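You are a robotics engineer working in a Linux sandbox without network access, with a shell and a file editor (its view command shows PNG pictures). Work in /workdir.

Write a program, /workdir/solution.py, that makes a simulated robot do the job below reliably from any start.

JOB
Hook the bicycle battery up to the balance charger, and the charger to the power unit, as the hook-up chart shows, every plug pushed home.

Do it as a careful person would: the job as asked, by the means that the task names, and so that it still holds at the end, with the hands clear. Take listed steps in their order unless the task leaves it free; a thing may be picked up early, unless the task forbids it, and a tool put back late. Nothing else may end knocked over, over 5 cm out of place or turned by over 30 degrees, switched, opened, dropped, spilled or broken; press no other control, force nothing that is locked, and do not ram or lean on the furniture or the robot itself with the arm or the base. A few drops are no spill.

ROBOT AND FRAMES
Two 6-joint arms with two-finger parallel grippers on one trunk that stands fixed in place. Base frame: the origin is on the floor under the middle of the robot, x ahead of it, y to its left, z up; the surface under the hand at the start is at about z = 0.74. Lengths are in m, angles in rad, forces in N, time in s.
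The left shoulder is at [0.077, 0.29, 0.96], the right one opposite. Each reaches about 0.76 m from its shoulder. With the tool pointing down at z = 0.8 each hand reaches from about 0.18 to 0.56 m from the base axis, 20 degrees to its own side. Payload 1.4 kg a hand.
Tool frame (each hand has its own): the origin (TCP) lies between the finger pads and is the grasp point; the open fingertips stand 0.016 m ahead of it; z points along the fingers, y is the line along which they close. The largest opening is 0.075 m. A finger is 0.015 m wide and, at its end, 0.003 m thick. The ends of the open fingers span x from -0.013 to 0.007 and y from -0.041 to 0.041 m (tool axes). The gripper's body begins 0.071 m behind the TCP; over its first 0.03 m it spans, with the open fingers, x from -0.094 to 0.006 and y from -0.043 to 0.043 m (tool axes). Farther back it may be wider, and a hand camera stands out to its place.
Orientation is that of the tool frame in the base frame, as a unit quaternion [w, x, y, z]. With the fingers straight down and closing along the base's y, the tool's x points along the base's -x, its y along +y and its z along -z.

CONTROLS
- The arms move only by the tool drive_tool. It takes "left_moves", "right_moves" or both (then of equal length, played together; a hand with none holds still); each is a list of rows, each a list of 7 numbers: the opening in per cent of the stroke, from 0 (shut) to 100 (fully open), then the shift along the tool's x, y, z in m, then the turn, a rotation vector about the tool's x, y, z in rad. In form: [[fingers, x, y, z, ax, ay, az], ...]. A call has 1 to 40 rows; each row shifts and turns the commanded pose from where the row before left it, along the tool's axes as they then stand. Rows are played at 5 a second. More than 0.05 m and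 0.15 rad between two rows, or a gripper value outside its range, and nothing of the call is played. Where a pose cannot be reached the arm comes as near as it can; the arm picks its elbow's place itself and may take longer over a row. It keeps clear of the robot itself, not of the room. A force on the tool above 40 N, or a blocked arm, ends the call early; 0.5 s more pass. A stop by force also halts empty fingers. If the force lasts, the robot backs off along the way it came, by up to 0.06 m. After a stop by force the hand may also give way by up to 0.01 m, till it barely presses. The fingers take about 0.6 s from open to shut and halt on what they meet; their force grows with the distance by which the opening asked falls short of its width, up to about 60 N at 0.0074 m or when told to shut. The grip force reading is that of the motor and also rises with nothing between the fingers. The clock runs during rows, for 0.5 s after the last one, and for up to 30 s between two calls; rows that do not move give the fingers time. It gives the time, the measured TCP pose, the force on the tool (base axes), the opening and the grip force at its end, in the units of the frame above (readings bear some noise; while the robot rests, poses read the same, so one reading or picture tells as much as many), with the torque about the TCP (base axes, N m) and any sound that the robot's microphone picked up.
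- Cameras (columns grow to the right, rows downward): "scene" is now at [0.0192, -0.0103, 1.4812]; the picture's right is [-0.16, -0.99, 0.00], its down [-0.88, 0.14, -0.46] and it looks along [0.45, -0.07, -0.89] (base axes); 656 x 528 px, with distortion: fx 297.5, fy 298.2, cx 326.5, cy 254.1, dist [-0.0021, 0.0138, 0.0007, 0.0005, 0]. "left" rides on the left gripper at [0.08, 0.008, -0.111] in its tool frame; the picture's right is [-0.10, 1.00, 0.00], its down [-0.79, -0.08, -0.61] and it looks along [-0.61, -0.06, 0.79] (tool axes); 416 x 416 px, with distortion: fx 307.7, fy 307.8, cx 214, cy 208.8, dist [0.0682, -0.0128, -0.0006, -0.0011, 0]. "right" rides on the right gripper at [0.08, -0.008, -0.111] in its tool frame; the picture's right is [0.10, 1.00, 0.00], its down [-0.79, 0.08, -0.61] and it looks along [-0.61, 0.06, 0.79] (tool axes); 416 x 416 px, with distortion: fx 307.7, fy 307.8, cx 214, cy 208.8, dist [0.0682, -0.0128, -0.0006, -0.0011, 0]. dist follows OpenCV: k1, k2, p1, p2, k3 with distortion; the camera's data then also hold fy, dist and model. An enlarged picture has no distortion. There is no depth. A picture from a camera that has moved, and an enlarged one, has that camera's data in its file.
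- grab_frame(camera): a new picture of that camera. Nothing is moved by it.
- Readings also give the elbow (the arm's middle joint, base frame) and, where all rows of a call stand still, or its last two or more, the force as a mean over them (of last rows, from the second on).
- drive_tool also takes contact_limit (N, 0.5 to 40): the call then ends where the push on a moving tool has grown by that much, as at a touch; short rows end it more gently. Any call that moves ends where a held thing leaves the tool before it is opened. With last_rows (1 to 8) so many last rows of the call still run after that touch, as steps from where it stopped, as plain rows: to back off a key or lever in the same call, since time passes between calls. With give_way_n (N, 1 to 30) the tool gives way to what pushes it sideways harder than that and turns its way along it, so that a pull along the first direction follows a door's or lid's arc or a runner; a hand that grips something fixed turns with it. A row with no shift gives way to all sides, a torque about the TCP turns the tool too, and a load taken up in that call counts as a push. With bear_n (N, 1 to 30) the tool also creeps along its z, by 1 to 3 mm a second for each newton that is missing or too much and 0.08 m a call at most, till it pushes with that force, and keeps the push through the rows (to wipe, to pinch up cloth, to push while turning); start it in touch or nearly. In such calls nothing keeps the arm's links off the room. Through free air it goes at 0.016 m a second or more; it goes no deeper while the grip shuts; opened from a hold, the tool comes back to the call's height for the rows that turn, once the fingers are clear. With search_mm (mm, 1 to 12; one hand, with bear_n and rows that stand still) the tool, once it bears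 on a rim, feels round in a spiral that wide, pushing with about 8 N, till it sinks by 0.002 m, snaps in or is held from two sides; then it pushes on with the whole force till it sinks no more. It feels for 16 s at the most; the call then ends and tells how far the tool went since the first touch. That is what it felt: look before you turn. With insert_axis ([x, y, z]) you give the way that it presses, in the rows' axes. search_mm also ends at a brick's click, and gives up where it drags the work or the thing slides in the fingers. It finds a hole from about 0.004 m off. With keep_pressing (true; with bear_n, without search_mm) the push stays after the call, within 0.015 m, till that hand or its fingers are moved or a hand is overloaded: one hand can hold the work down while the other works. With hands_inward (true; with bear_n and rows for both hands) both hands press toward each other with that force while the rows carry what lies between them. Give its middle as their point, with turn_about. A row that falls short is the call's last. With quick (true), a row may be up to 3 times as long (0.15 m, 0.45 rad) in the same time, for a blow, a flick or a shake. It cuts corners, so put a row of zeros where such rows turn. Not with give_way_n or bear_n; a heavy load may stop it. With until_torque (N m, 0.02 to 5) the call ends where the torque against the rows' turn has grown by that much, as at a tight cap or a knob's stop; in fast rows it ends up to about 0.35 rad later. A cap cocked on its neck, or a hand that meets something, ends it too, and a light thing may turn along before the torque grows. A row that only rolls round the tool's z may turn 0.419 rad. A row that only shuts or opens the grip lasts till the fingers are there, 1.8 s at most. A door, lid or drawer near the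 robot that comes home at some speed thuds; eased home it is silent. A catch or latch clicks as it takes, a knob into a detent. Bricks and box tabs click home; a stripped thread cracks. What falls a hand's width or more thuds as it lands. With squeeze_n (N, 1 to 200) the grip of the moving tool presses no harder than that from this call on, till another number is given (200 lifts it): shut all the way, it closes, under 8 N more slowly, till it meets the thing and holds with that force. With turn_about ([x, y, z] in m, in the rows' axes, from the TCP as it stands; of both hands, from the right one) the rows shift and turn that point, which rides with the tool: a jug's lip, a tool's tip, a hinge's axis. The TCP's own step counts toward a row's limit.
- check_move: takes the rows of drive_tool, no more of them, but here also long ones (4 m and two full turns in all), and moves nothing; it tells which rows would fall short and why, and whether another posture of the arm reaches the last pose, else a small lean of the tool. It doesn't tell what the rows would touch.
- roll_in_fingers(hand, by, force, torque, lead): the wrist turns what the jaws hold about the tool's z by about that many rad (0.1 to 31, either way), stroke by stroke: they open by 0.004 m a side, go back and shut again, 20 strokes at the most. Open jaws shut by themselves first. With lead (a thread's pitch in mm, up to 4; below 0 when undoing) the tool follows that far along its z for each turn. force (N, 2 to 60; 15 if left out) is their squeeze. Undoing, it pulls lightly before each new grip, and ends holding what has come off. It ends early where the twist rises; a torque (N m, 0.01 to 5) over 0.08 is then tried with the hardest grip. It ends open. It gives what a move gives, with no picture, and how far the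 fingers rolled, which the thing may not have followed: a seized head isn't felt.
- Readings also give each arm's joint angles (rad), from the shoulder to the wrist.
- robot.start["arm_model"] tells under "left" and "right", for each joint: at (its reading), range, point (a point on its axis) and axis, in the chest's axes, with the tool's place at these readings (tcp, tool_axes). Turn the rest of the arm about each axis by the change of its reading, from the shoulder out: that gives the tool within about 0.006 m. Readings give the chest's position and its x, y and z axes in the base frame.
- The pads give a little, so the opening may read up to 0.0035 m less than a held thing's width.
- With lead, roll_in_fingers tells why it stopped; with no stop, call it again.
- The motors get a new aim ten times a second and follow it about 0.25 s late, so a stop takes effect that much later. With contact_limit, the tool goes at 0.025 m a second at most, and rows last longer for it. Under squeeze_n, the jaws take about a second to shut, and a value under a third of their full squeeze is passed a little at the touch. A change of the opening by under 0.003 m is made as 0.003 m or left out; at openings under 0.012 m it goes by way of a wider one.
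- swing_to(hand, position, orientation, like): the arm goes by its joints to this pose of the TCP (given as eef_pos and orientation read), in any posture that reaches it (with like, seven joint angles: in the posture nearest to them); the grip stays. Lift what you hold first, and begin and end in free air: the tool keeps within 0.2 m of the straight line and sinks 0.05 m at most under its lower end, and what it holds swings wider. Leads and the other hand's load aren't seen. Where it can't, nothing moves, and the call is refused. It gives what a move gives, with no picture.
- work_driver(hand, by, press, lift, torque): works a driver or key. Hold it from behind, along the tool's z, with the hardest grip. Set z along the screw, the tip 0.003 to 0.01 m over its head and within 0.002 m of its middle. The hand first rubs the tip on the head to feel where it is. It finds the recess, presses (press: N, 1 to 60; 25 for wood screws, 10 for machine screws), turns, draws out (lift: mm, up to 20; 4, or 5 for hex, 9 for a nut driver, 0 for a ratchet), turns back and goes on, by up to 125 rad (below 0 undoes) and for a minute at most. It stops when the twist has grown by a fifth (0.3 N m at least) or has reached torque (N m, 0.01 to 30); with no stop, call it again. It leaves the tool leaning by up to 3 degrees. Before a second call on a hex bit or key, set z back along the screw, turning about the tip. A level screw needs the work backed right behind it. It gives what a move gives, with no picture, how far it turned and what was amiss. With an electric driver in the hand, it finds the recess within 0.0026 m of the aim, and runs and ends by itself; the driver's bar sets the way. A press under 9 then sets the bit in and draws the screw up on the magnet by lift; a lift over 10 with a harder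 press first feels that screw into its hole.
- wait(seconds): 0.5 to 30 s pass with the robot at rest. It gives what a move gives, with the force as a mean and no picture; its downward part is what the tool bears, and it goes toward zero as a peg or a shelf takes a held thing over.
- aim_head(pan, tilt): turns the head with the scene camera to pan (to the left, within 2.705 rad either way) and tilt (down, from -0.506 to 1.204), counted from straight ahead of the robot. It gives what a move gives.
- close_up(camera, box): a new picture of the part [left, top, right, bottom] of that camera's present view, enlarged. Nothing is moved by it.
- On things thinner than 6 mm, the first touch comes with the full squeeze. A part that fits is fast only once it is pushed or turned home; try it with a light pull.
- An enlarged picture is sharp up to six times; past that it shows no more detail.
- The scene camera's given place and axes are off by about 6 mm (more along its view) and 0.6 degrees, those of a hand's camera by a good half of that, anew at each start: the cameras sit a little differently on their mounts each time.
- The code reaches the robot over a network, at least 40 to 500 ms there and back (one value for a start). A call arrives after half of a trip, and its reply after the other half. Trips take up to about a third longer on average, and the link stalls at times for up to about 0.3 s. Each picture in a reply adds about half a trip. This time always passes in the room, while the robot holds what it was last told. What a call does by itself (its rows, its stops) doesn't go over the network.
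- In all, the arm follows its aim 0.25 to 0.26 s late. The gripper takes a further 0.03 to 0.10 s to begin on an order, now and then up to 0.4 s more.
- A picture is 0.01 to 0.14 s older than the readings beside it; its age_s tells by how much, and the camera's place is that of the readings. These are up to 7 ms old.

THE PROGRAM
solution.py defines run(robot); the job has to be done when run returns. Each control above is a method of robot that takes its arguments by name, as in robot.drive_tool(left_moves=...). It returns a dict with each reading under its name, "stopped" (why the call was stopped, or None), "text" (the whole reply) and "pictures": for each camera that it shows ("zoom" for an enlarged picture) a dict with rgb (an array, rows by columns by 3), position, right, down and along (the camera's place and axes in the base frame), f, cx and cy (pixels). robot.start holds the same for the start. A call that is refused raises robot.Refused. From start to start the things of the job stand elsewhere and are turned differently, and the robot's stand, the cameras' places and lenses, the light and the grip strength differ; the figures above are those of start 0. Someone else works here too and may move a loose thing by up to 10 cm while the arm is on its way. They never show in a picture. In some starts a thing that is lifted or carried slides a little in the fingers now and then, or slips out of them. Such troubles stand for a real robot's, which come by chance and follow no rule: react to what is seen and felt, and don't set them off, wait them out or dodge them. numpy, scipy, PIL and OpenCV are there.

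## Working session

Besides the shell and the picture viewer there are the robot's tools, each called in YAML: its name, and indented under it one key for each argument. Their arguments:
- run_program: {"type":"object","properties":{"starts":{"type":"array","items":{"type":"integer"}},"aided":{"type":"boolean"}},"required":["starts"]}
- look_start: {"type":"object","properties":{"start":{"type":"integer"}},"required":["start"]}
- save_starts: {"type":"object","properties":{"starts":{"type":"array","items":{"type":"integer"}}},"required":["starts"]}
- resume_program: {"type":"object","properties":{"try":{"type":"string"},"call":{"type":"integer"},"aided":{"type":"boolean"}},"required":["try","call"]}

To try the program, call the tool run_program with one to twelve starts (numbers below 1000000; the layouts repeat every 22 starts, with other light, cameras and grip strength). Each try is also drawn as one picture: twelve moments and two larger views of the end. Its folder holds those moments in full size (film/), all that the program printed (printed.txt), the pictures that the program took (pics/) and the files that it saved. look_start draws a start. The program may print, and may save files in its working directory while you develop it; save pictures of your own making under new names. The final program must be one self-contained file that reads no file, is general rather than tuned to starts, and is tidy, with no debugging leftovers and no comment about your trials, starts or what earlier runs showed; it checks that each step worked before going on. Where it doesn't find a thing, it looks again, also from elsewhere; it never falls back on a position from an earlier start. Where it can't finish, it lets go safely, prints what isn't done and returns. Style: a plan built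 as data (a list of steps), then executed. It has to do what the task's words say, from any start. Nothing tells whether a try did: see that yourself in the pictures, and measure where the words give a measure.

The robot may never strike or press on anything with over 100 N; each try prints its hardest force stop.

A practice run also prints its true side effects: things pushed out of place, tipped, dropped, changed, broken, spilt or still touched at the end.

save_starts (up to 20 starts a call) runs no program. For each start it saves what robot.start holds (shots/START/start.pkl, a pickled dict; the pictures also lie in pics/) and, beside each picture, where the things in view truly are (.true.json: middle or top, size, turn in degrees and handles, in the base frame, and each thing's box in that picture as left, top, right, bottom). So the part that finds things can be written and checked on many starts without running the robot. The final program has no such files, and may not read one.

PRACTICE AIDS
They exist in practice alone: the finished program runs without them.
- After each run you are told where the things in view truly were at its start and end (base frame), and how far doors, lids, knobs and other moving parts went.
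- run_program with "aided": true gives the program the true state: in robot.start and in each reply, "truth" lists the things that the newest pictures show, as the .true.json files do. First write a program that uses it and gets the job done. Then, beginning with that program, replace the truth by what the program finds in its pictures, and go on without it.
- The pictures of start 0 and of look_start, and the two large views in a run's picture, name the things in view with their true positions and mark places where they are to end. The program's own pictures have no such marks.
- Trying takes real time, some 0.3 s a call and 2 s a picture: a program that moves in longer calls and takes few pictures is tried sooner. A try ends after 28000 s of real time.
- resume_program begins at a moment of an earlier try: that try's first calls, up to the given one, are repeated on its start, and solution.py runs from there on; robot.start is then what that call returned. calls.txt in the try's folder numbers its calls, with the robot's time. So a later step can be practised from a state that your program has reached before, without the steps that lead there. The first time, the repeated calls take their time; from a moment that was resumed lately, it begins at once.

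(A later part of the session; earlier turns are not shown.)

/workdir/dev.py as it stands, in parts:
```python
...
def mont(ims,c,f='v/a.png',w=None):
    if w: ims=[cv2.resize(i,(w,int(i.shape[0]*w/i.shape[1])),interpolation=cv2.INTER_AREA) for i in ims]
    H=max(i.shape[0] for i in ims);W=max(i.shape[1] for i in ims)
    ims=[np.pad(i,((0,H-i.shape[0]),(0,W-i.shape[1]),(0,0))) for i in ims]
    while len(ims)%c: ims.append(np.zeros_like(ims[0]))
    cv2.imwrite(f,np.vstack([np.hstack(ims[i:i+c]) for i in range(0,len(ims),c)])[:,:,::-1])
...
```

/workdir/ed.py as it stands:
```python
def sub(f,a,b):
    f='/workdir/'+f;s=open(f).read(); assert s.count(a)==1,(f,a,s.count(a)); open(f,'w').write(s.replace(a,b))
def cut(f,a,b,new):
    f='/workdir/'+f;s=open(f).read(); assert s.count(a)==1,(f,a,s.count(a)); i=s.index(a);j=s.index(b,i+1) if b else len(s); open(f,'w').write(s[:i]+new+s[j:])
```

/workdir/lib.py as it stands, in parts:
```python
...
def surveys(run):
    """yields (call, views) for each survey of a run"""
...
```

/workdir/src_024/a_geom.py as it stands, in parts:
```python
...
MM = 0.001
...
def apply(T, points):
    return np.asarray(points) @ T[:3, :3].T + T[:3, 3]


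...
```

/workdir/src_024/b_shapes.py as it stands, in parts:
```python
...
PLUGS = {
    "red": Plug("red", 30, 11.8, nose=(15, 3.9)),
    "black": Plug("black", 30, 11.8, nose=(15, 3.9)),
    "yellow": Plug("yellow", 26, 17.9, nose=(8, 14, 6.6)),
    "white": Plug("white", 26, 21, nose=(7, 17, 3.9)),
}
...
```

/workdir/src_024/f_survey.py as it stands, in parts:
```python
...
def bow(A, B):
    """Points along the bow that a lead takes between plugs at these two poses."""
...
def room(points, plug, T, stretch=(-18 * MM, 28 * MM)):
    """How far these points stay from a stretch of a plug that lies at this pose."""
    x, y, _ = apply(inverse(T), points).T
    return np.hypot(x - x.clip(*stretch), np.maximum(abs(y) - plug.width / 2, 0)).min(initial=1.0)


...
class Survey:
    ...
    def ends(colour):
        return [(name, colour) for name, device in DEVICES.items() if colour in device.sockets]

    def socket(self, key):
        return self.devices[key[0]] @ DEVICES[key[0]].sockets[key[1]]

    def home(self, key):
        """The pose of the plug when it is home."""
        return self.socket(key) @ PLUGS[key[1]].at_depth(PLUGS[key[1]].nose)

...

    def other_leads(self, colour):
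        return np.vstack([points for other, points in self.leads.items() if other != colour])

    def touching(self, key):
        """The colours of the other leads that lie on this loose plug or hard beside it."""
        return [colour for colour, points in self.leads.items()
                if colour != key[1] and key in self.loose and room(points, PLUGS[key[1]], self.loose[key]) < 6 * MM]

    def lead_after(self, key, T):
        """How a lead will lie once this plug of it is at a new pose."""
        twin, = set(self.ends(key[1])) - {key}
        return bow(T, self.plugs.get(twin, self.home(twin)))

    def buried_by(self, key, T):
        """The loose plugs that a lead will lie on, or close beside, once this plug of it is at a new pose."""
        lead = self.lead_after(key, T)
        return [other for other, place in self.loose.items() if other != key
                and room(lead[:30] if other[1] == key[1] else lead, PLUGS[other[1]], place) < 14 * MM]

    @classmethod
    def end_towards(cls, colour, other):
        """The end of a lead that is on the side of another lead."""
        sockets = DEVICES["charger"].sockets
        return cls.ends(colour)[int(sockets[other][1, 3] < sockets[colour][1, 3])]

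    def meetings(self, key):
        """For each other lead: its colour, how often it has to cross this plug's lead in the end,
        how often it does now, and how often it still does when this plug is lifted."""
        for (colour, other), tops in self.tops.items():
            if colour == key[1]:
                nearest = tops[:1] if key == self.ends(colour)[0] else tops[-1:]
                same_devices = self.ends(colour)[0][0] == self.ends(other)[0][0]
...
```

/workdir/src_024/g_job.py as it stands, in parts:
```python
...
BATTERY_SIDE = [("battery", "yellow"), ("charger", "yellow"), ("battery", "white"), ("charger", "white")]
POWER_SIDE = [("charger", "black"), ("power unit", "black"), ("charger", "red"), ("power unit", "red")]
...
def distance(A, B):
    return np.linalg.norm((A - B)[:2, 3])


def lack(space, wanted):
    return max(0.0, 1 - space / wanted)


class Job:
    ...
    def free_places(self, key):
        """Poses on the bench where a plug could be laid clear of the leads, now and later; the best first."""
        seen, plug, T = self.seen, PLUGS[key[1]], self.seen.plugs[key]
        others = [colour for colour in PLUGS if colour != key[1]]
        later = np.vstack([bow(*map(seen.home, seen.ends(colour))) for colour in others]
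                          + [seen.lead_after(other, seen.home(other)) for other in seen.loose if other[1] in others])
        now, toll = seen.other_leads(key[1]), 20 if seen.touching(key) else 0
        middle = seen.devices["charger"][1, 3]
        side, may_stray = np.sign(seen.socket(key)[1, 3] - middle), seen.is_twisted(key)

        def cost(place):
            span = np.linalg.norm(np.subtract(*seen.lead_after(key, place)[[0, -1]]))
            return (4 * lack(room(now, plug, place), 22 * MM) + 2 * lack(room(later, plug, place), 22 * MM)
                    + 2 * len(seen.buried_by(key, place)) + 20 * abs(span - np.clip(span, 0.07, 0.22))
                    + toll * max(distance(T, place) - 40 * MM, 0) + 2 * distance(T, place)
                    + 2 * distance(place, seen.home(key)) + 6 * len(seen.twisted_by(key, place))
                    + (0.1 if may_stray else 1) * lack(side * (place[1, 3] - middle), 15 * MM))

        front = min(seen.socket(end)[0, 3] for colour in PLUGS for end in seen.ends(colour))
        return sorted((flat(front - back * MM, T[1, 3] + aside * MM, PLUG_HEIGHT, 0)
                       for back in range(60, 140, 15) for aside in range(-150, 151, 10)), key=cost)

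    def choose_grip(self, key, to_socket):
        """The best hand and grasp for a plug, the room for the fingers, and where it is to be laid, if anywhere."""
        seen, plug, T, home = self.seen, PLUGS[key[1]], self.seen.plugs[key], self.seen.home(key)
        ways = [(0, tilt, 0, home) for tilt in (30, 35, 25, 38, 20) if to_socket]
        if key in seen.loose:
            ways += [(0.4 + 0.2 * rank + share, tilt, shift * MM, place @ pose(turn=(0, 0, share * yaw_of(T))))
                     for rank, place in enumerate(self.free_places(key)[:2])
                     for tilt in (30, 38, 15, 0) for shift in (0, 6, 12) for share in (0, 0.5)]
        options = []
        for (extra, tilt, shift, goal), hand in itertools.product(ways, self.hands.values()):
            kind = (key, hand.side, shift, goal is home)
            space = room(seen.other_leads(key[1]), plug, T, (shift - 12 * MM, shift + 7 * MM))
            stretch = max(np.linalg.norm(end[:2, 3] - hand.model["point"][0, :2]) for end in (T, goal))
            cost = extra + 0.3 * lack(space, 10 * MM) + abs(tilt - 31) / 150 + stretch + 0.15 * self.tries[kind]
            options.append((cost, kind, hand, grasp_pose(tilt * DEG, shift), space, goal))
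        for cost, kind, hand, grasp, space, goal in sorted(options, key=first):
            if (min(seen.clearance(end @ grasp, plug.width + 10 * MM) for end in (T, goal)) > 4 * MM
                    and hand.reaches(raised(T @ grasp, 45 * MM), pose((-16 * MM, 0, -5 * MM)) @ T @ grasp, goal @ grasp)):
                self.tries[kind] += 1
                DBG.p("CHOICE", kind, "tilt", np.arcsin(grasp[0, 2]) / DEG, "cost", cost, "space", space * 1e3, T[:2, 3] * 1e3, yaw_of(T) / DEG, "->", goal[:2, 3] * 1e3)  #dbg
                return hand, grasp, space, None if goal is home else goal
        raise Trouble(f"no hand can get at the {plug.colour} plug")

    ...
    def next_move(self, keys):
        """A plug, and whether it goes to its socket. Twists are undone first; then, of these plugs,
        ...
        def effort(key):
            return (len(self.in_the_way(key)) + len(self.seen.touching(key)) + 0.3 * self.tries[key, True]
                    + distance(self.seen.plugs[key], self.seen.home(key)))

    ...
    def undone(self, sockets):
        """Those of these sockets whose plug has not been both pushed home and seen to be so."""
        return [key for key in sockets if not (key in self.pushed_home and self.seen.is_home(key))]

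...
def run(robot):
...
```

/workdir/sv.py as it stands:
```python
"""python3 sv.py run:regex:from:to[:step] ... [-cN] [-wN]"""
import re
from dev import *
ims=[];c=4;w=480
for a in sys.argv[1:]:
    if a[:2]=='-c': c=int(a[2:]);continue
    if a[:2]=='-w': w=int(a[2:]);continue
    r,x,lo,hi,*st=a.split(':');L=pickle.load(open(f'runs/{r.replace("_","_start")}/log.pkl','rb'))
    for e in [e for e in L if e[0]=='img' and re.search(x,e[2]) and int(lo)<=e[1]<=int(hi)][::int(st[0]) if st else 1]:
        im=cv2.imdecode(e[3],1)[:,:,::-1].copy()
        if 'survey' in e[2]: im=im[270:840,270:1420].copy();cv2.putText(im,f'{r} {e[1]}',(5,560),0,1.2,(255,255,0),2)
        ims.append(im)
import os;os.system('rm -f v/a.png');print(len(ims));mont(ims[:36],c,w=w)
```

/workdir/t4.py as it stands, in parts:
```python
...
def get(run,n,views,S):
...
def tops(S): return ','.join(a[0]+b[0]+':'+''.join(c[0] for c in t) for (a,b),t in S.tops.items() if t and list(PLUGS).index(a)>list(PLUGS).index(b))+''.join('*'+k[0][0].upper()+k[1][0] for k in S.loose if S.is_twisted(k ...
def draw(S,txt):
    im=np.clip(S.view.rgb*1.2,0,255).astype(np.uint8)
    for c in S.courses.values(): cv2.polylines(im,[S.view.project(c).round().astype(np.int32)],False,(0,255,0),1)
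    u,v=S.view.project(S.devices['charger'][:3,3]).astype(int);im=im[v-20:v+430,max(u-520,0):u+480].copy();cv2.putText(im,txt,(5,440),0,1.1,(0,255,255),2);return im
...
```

View /workdir/v/a.png

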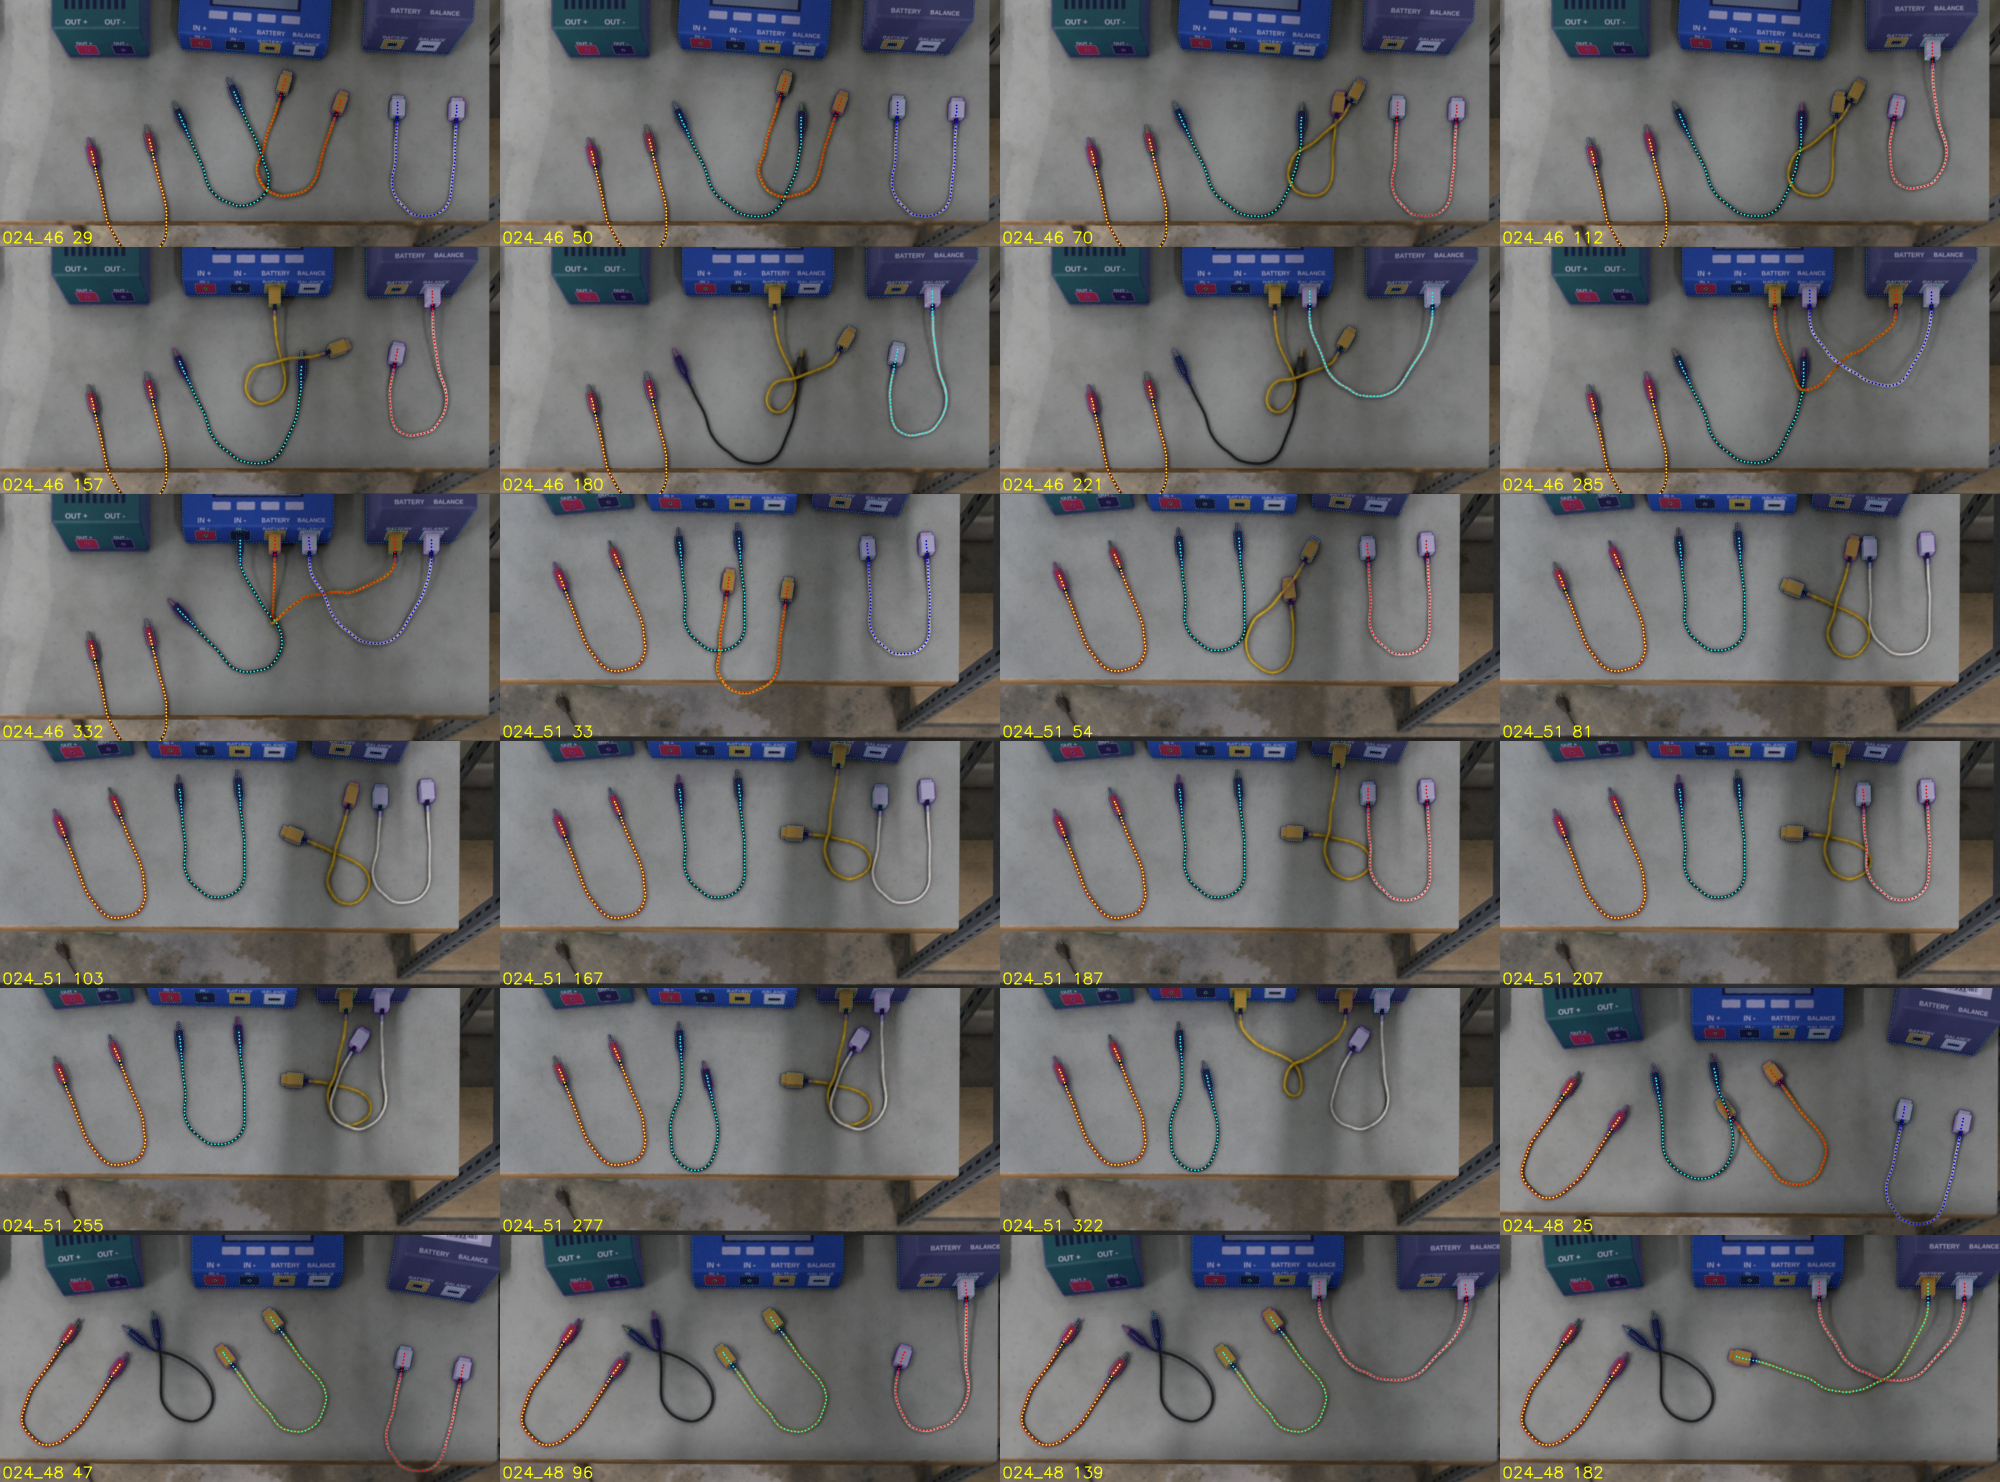

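```bash
cd /workdir; cat > fc.py <<'E'
"""forces around the closing of the fingers at the bench"""
import glob
from dev import *
np.set_printoptions(precision=1,suppress=True,linewidth=200)
R=[]
for d in sorted(glob.glob(f'runs/{sys.argv[1]}*')):
    D=[e for e in pickle.load(open(d+'/log.pkl','rb')) if e[0]=='drive']
    for i in range(1,len(D)-1):
        a,b,c=D[i-1:i+2];s=b[1]
        if a[1]==s and (a[6][s+'_finger_gap']-b[6][s+'_finger_gap']>.003 or b[6]['stopped']) and b[3][2,3]<.765 and b[5]==2:
            R.append((d[5:],b[6]['time_s'],np.array(a[6][s+'_ft_force']),np.array(b[6][s+'_ft_force']),np.array(c[6][s+'_ft_force']),(b[3]-a[3])[:3,3]*1e3,b[3][:3,3]*1e3,bool(b[6]['stopped']),bool(c[6]['stopped'])))
for k in (2,3,4,5): print(np.percentile([r[k] for r in R],[0,5,50,95,100],axis=0).T.tolist() and np.percentile([r[k] for r in R],[0,5,50,95,100],axis=0).T)
for r in sorted(R,key=lambda r:-np.linalg.norm(r[3])-100*(r[7]+r[8]))[:8]: print(*r)
E
python3 fc.py 024
```

```text
[[-5.5 -4.4 -2.1  0.   2.1]
 [-2.6 -1.7  0.2  2.5  4.2]
 [ 1.4  5.   7.2 11.3 16.2]]
[[-5.8 -4.  -1.8  0.   1.2]
 [-2.4 -1.7  0.1  2.   4. ]
 [ 0.2  4.1  6.2 10.7 15. ]]
[[-2.4 -1.2  0.1  1.5  3.7]
 [-2.  -1.3  0.   1.1  9.3]
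 [-4.4 -3.2 -1.9 -1.   0.3]]
[[-1.8 -0.9  0.2  1.1  1.7]
 [-3.9 -2.5 -0.1  1.5  2.4]
 [-0.5 -0.4  0.   0.3  0.6]]
024_start47 185.5 [-2.4 -0.3  4.8] [-0.7 -0.2  6.7] [ 3.   9.3 -0.3] [ 0.5  1.7 -0.4] [ 444.5 -105.1  756. ] False True
024_start48 618.1 [-3.  -0.8  7.2] [0.6 0.3 1.4] [1.2 0.  0.2] [-0.2  0.2  0.6] [436.4 287.1 754.1] True False
024_start48 97.6 [-5.2  1.  16.2] [-5.6  0.3 15. ] [ 0.3  0.  -1.8] [ 0.3 -0.4 -0. ] [ 350.6 -350.4  755.9] False False
024_start54 422.7 [-5.1  1.3 15. ] [-5.5  1.6 14.6] [ 0.6  0.5 -2.3] [-1.8 -2.5 -0.5] [342.8 241.5 755.4] False False
024_start54 483.4 [-4.   4.2 15.6] [-2.8  2.1 14.7] [ 0.4  0.6 -1.6] [-1.1 -2.5 -0.2] [295.6 167.4 755.8] False False
024_start56 282.1 [-4.   2.5  9.8] [-4.   2.  11.2] [-0.9 -0.4 -1.4] [-0.1 -2.5  0.5] [413.1  32.5 763.2] False False
024_start47 688.3 [-2.5 -0.7 11. ] [-2.2  0.  11.5] [ 0.2  0.5 -2.1] [-1.5  1.9  0. ] [313.7 252.6 757.2] False False
024_start60 392.4 [-4.5  0.2 11.3] [-3.8 -0.8 10.7] [-0.3  0.5 -1.9] [ 0.1  0.4 -0. ] [414.  335.4 757.2] False False
```

```bash
cd /workdir; python3 sv.py 024_47:survey:115:116 024_47:plug:116:130 024_47:survey:128:150 024_48:plug:401:412 024_51:plug.held:55:80 024_51:'plug|held|device':55:80 024_57:survey:133:134 024_57:plug:134:156 -c6 -w330; cat e7.py | head -40; cat exp_head.py
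```

```text
22

def run(robot):
    robot.start.setdefault('arm_model',{'left': {'at': [0.5428, 0.27053, 0.0, 1.5495, 1.31249, 1.55963, 0.53878], 'range': [[-2.58309, 3.01942], [-1.53589, 2.05949], [0.0, 0.0], [0.03491, 3.05433], [-1.53589, 1.53589], [0.03491, 3.10669], [-2.05949, 2.05949]], 'point': [[0.06, 0.3, -0.0409], [0.0771, 0.2896, 0.0], [0.0771, 0.2896, 0.0], [0.1375, 0.2532, 0.2544], [0.3535, 0.1229, 0.2521], [0.3879, 0.1022, 0.1785], [0.3542, 0.1221, 0.1428]], 'axis': [[0.0, 0.0, -1.0], [0.5166, 0.8563, 0.0], [0.0, 0.0, 0.0], [0.5166, 0.8563, 0.0], [0.5166, 0.8563, 0.0], [0.8562, -0.5165, 0.0092], [-0.0021, 0.0143, 0.9999]], 'slides': [False, False, False, False, False, False, False], 'tcp': [0.3104, 0.1204, 0.0118], 'tool_axes': [[-1.0, 0.0041, -0.0022], [0.0041, 0.9999, -0.0143], [0.0021, -0.0143, -0.9999]]}, 'right': {'at': [0.45221, 0.12846, 0.0, 1.5413, 1.4755, 1.55998, 0.45029], 'range': [[-2.58309, 3.01942], [-1.53589, 2.05949], [0.0, 0.0], [0.03491, 3.05433], [-1.53589, 1.53589], [0.03491, 3.10669], [-2.05949, 2.05949]], 'point': [[0.06, -0.3, -0.0409], [0.078, -0.2912, 0.0], [0.078, -0.2912, 0.0], [0.1084, -0.2765, 0.2618], [0.333, -0.1673, 0.2973], [0.3683, -0.1502, 0.2232], [0.3325, -0.1672, 0.188]], 'axis': [[0.0, 0.0, 1.0], [-0.437, 0.8995, 0.0], [0.0, 0.0, 0.0], [-0.437, 0.8995, 0.0], [-0.437, 0.8995, 0.0], [-0.8995, -0.437, 0.0037], [-0.008, 0.0081, -0.9999]], 'slides': [False, False, False, False, False, False, False], 'tcp': [0.2875, -0.1662, 0.0574], 'tool_axes': [[-1.0, -0.002, 0.008], [-0.002, 1.0, 0.0081], [-0.008, 0.0081, -0.9999]]}})
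    a=Arm(robot,'left');a.offsets=np.array([0.1403203166271821, 0.42830330485075774, 0.0, 2.3044938201372123, -0.15105966156182793, 1.6115796374610596, 0.07214250233129929])-a.joints;a.read(robot.start);a.aim=np.array([0.14343473430845644, 0.4340437734257085, 0.0, 2.277357189555902, -0.23379559378527145, 1.6090381156016604, 0.07045431513345966]);a.opening=0
    line=pose(a.tool[:3,3]+(0.04,0,-0.012));rel=inverse(line)@a.tool;line=line@pose((.004,0,0))
    def aim(F,p=0,y=0):
        T=line@pose(turn=(0,p*DEG,y*DEG))@rel;goal=a.joints_for(T)[0];J=a.kinematics(goal)[1]
        return goal+F*J.T@np.r_[line[:3,0],np.cross((line-T)[:3,3],line[:3,0])]/STIFFNESS
    def go(*aims,pace=.045):
        try: a.ramp(*aims,pace=pace)
        except Trouble as t: print(t)
        print(a.reply['time_s'],abs(np.array(aims)-a.joints).max(),offset(line,a.tool@inverse(rel))/spread(1,1),'snap' in a.reply['text'])
        return 'snap' in a.reply['text']
    def rock(F,A,n=6): return go(aim(F),*[aim(F,A*np.sin(t),A*np.cos(t)) for t in np.arange(n)*2*np.pi/n],aim(F),aim(3))
    rock(20,1.5) or rock(20,3) or rock(22,3)
import numpy as np, pickle
from scipy.spatial.transform import Rotation as Rot
np.set_printoptions(precision=2,suppress=True,linewidth=200)
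def rv(v): return Rot.from_rotvec(v).as_matrix()
DOWN=np.diag([-1.,1,-1])
def tool_R(yaw,tilt): return rv([0,0,np.radians(yaw)])@rv([0,-np.radians(tilt),0])@DOWN
def pose(r,h):
    q=r[h+'_orientation']
    return np.array(r[h+'_eef_pos']),Rot.from_quat(list(q[1:])+[q[0]]).as_matrix()
def rows(p0,R0,p1,R1,n,g=100):
    v=Rot.from_matrix(R0.T@R1).as_rotvec()/n
    out=[];R=R0
    for i in range(n):
        out.append([g]+list(R.T@(p1-p0)/n)+list(v)); R=R@rv(v)
    return [[float(v) for v in r] for r in out]
class Kin:
    def __init__(s,m,chest=(0,0,.96)):
        s.at=np.array(m['at']);s.rng=np.array(m['range']);s.pt=np.array(m['point'])+chest;s.ax=np.array(m['axis']);s.tcp=np.array(m['tcp'])+chest;s.R=np.array(m['tool_axes']).T
    def fk(s,q):
        R=np.eye(3);t=np.zeros(3);A=[];P=[]
        for i in range(7):
            a=R@s.ax[i];p=R@s.pt[i]+t;A.append(a);P.append(p)
            Q=rv(a*(q[i]-s.at[i]));R=Q@R;t=Q@(t-p)+p
        p=R@s.tcp+t
        A=np.array(A);P=np.array(P)
        return p,R@s.R,np.vstack([np.cross(A,p-P).T,A.T]),P
    def ik(s,p,R,q=None):
        q=s.at.copy() if q is None else np.array(q,float)
        for i in range(80):
            a,B,J,_=s.fk(q);e=np.r_[p-a,.3*Rot.from_matrix(R@B.T).as_rotvec()];J=J*np.array([1,1,1,.3,.3,.3])[:,None]
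            if np.linalg.norm(e)<1e-5:break
            d=J.T@np.linalg.solve(J@J.T+1e-4*np.eye(6),e);d*=min(1,.3/max(abs(d).max(),1e-9));q=np.clip(q+d,*s.rng.T)
        return q,np.linalg.norm(e)
class X:
    def __init__(s,robot):
        s.robot=robot;s.r=robot.start;s.cmd={h:pose(s.r,h) for h in ('left','right')};s.log=[]
        s.kin={h:Kin(robot.start['arm_model'][h]) for h in s.cmd}
        s.log.append(('start',{k:v for k,v in s.r.items() if k!='pictures'}))
    def go(s,h,p,R,n=10,g=100,tag='',**k):
        p=np.array(p,float)
        r=s.robot.drive_tool(**{h+'_moves':rows(*s.cmd[h],p,R,n,g)},**k); s.cmd[h]=(p,R); s.r=r
        s.log.append(('go',h,p,R,r,tag))
        if r['stopped']: print(r['stopped'])
    def pic(s,c,box=None,tag=''):
        r=s.robot.grab_frame(camera=c) if box is None else s.robot.close_up(camera=c,box=[int(b) for b in box])
        p=list(r['pictures'].values())[0]
        s.log.append(('pic',c,p,s.r,r.get('truth'),tag)); return p
    def save(s): pickle.dump(s.log,open('log.pkl','wb'))
```

View /workdir/v/a.png

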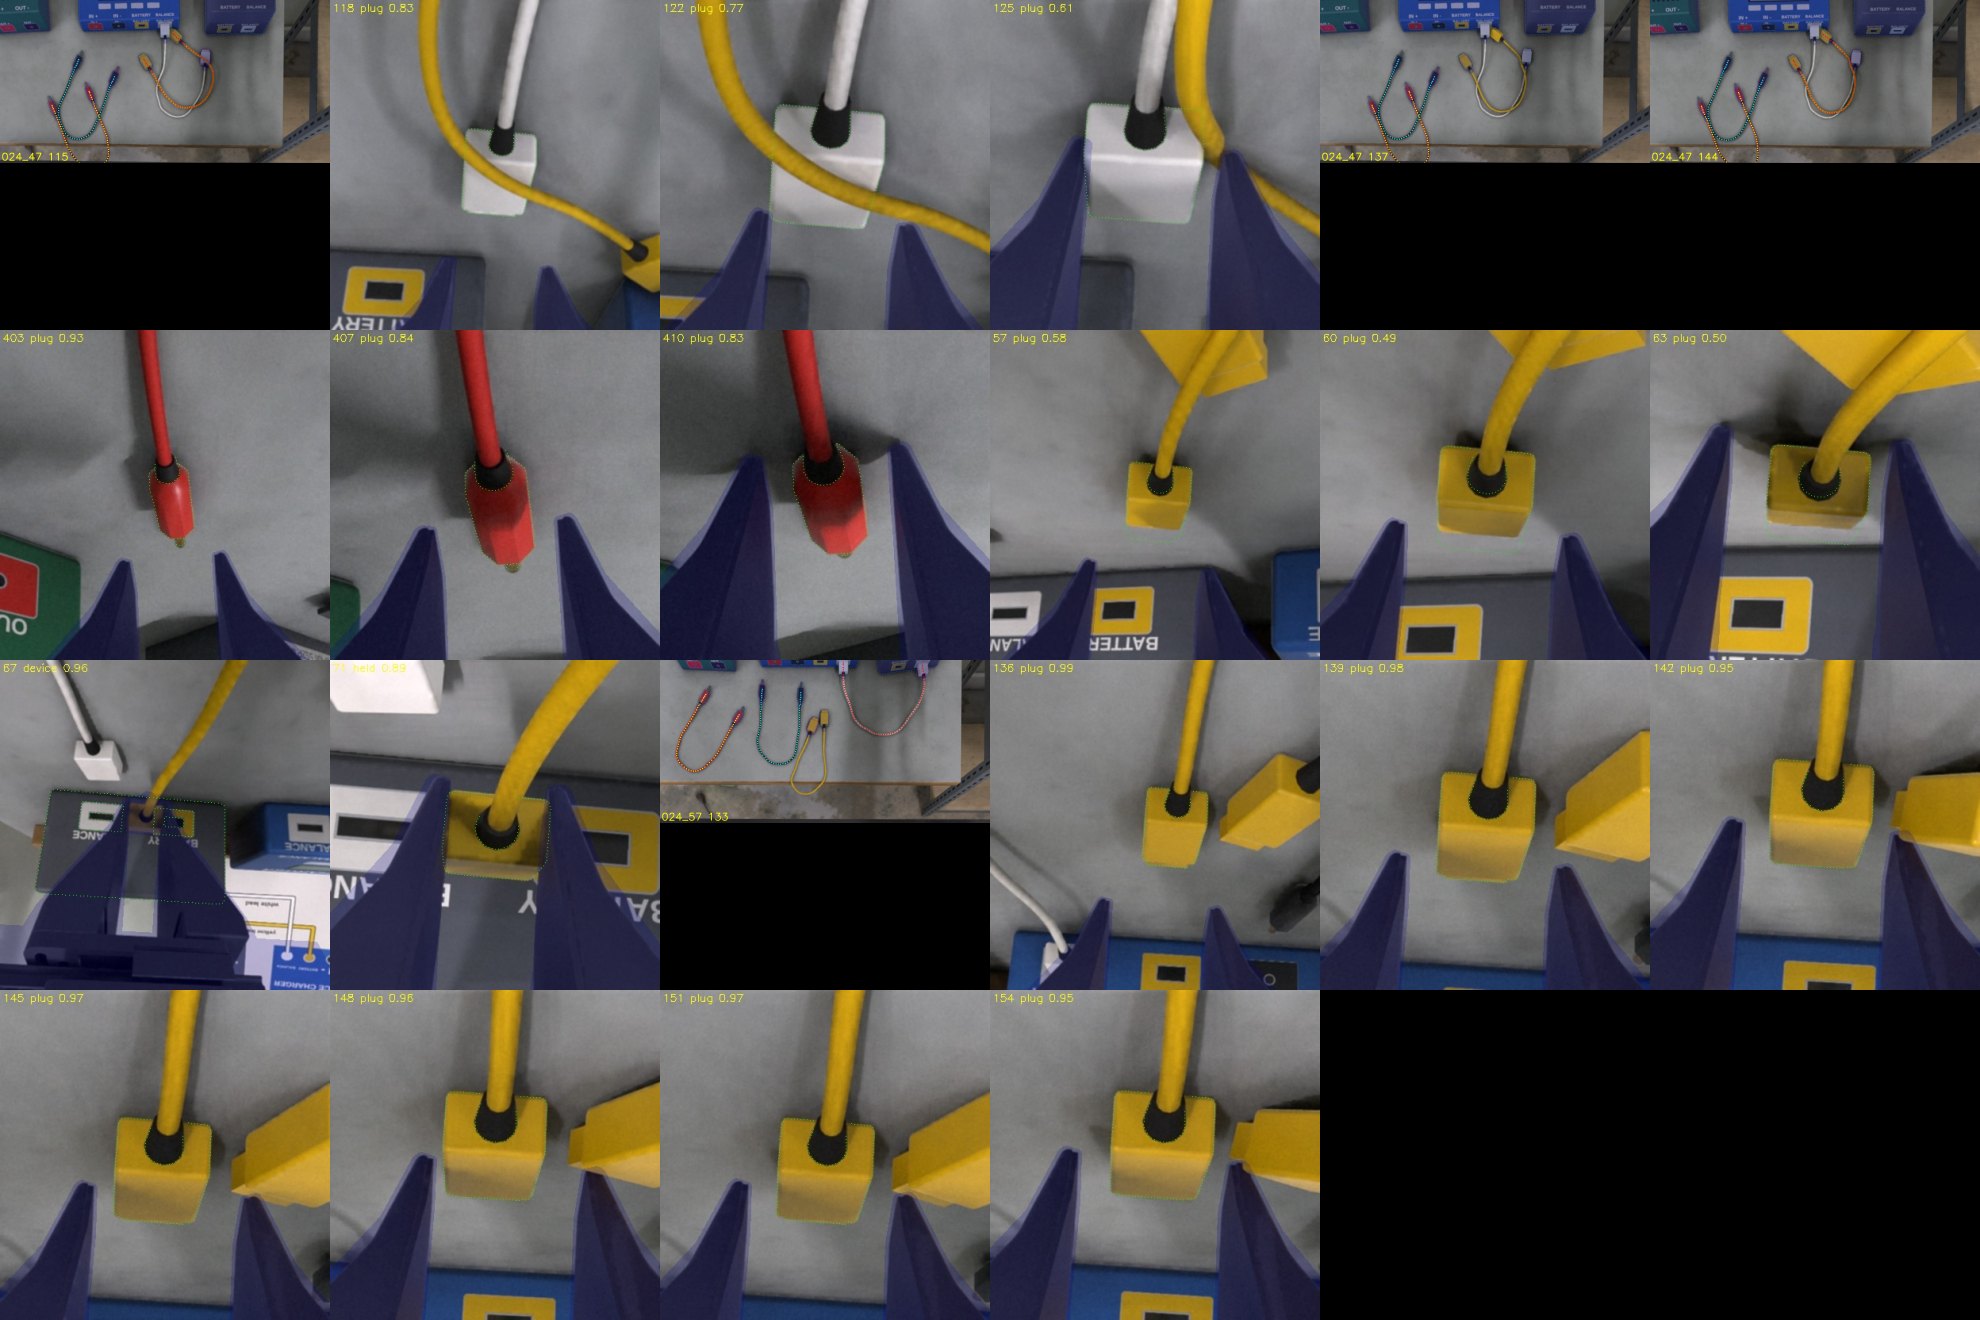

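```bash
cd /workdir; cat > /tmp/e.py <<'E'
from ed import *
f='src/f_survey.py'
cut(f,'    def other_leads(self, colour):','    def touching','''    def far_end(self, key):
        """The pose of the other plug of this plug's lead; if that is hidden, where it belongs."""
        return self.plugs.get(self.twin(key), self.home(self.twin(key)))

    def obstacles(self, key):
        """Points all over the other leads and over the far end of this plug's own."""
        far_end = np.vstack([PLUGS[key[1]].core * 1.4, np.linspace(0, (-70 * MM, 0, 0), 20)])
        return np.vstack([apply(self.far_end(key), far_end)] + [self.leads[other] for other in PLUGS if other != key[1]])

    def finger_room(self, key, shift=0.0):
        return room(self.obstacles(key), PLUGS[key[1]], self.plugs[key], (shift - 12 * MM, shift + 7 * MM))

''')
sub(f,'''        twin, = set(self.ends(key[1])) - {key}
        return bow(T, self.plugs.get(twin, self.home(twin)))''','''        return bow(T, self.far_end(key))''')
sub(f,'''    def socket(self, key):''','''    @classmethod
    def twin(cls, key):
        return next(end for end in cls.ends(key[1]) if end != key)

    def socket(self, key):''')
f='src/g_job.py'
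sub(f,'seen.other_leads(key[1]), 20 if','seen.obstacles(key), 20 if')
sub(f,'''room(seen.other_leads(key[1]), plug, T, (shift - 12 * MM, shift + 7 * MM))''','seen.finger_room(key, shift)')
sub(f,'''
        def cost(place):
            span = np.linalg.norm(np.subtract(*seen.lead_after(key, place)[[0, -1]]))
''','''        outward = np.sign((seen.socket(key) - seen.socket(seen.twin(key)))[1, 3])

        def cost(place):
            span = distance(place, seen.far_end(key))
''')
sub(f,'''                    + (0.1 if may_stray''','''                    + 4 * lack(outward * (place - seen.far_end(key))[1, 3], 40 * MM)
                    + (0.1 if may_stray''')
sub(f,'''                    + distance(self.seen.plugs[key], self.seen.home(key)))''','''                    + lack(self.seen.finger_room(key), 10 * MM) + distance(self.seen.plugs[key], self.seen.home(key)))''')
E
PYTHONPATH=. python3 /tmp/e.py
cat > t7.py <<'E'
"""python3 t7.py run:call[:Cy] ... offline planner choice"""
from t4 import *
K={k[0][0].upper()+k[1][0]:k for k in BATTERY_SIDE+POWER_SIDE}
for arg in sys.argv[1:]:
    run,n,*k=arg.split(':');run=run.replace('_','_start')
    for m,views in surveys(run):
        if m>=int(n): break
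    S=get(run,m,views,None);J=Job.__new__(Job);J.seen=S;J.tries=collections.Counter();J.pushed_home=set(S.depths)
    keys=J.undone(BATTERY_SIDE) or J.undone(POWER_SIDE[:1]) or J.undone(POWER_SIDE)
    key,to=(K[k[0]],False) if k else J.next_move([x for x in keys if x in S.plugs])
    T=S.home(key) if to else J.free_places(key)[0];txt=tops(S)
    S.courses={0:S.lead_after(key,T),1:apply(T,PLUGS[key[1]].core*1.4)}
    ims.append(draw(S,f'{run[9:]} {m} {txt} {key[0][0].upper()+key[1][0]}{"" if to else "~"}'))
mont(ims,4,w=500)
E
python3 t7.py 024_46:29 024_46:50 024_48:25 024_51:33 024_57:25 024_58:25 024_56:{25,47,69,90,152} 024_60:25 024_44:25 024_65:25 024_47:{31,53,94,115,144} 018_15:0 018_17:0
```

```text
(no output)
```

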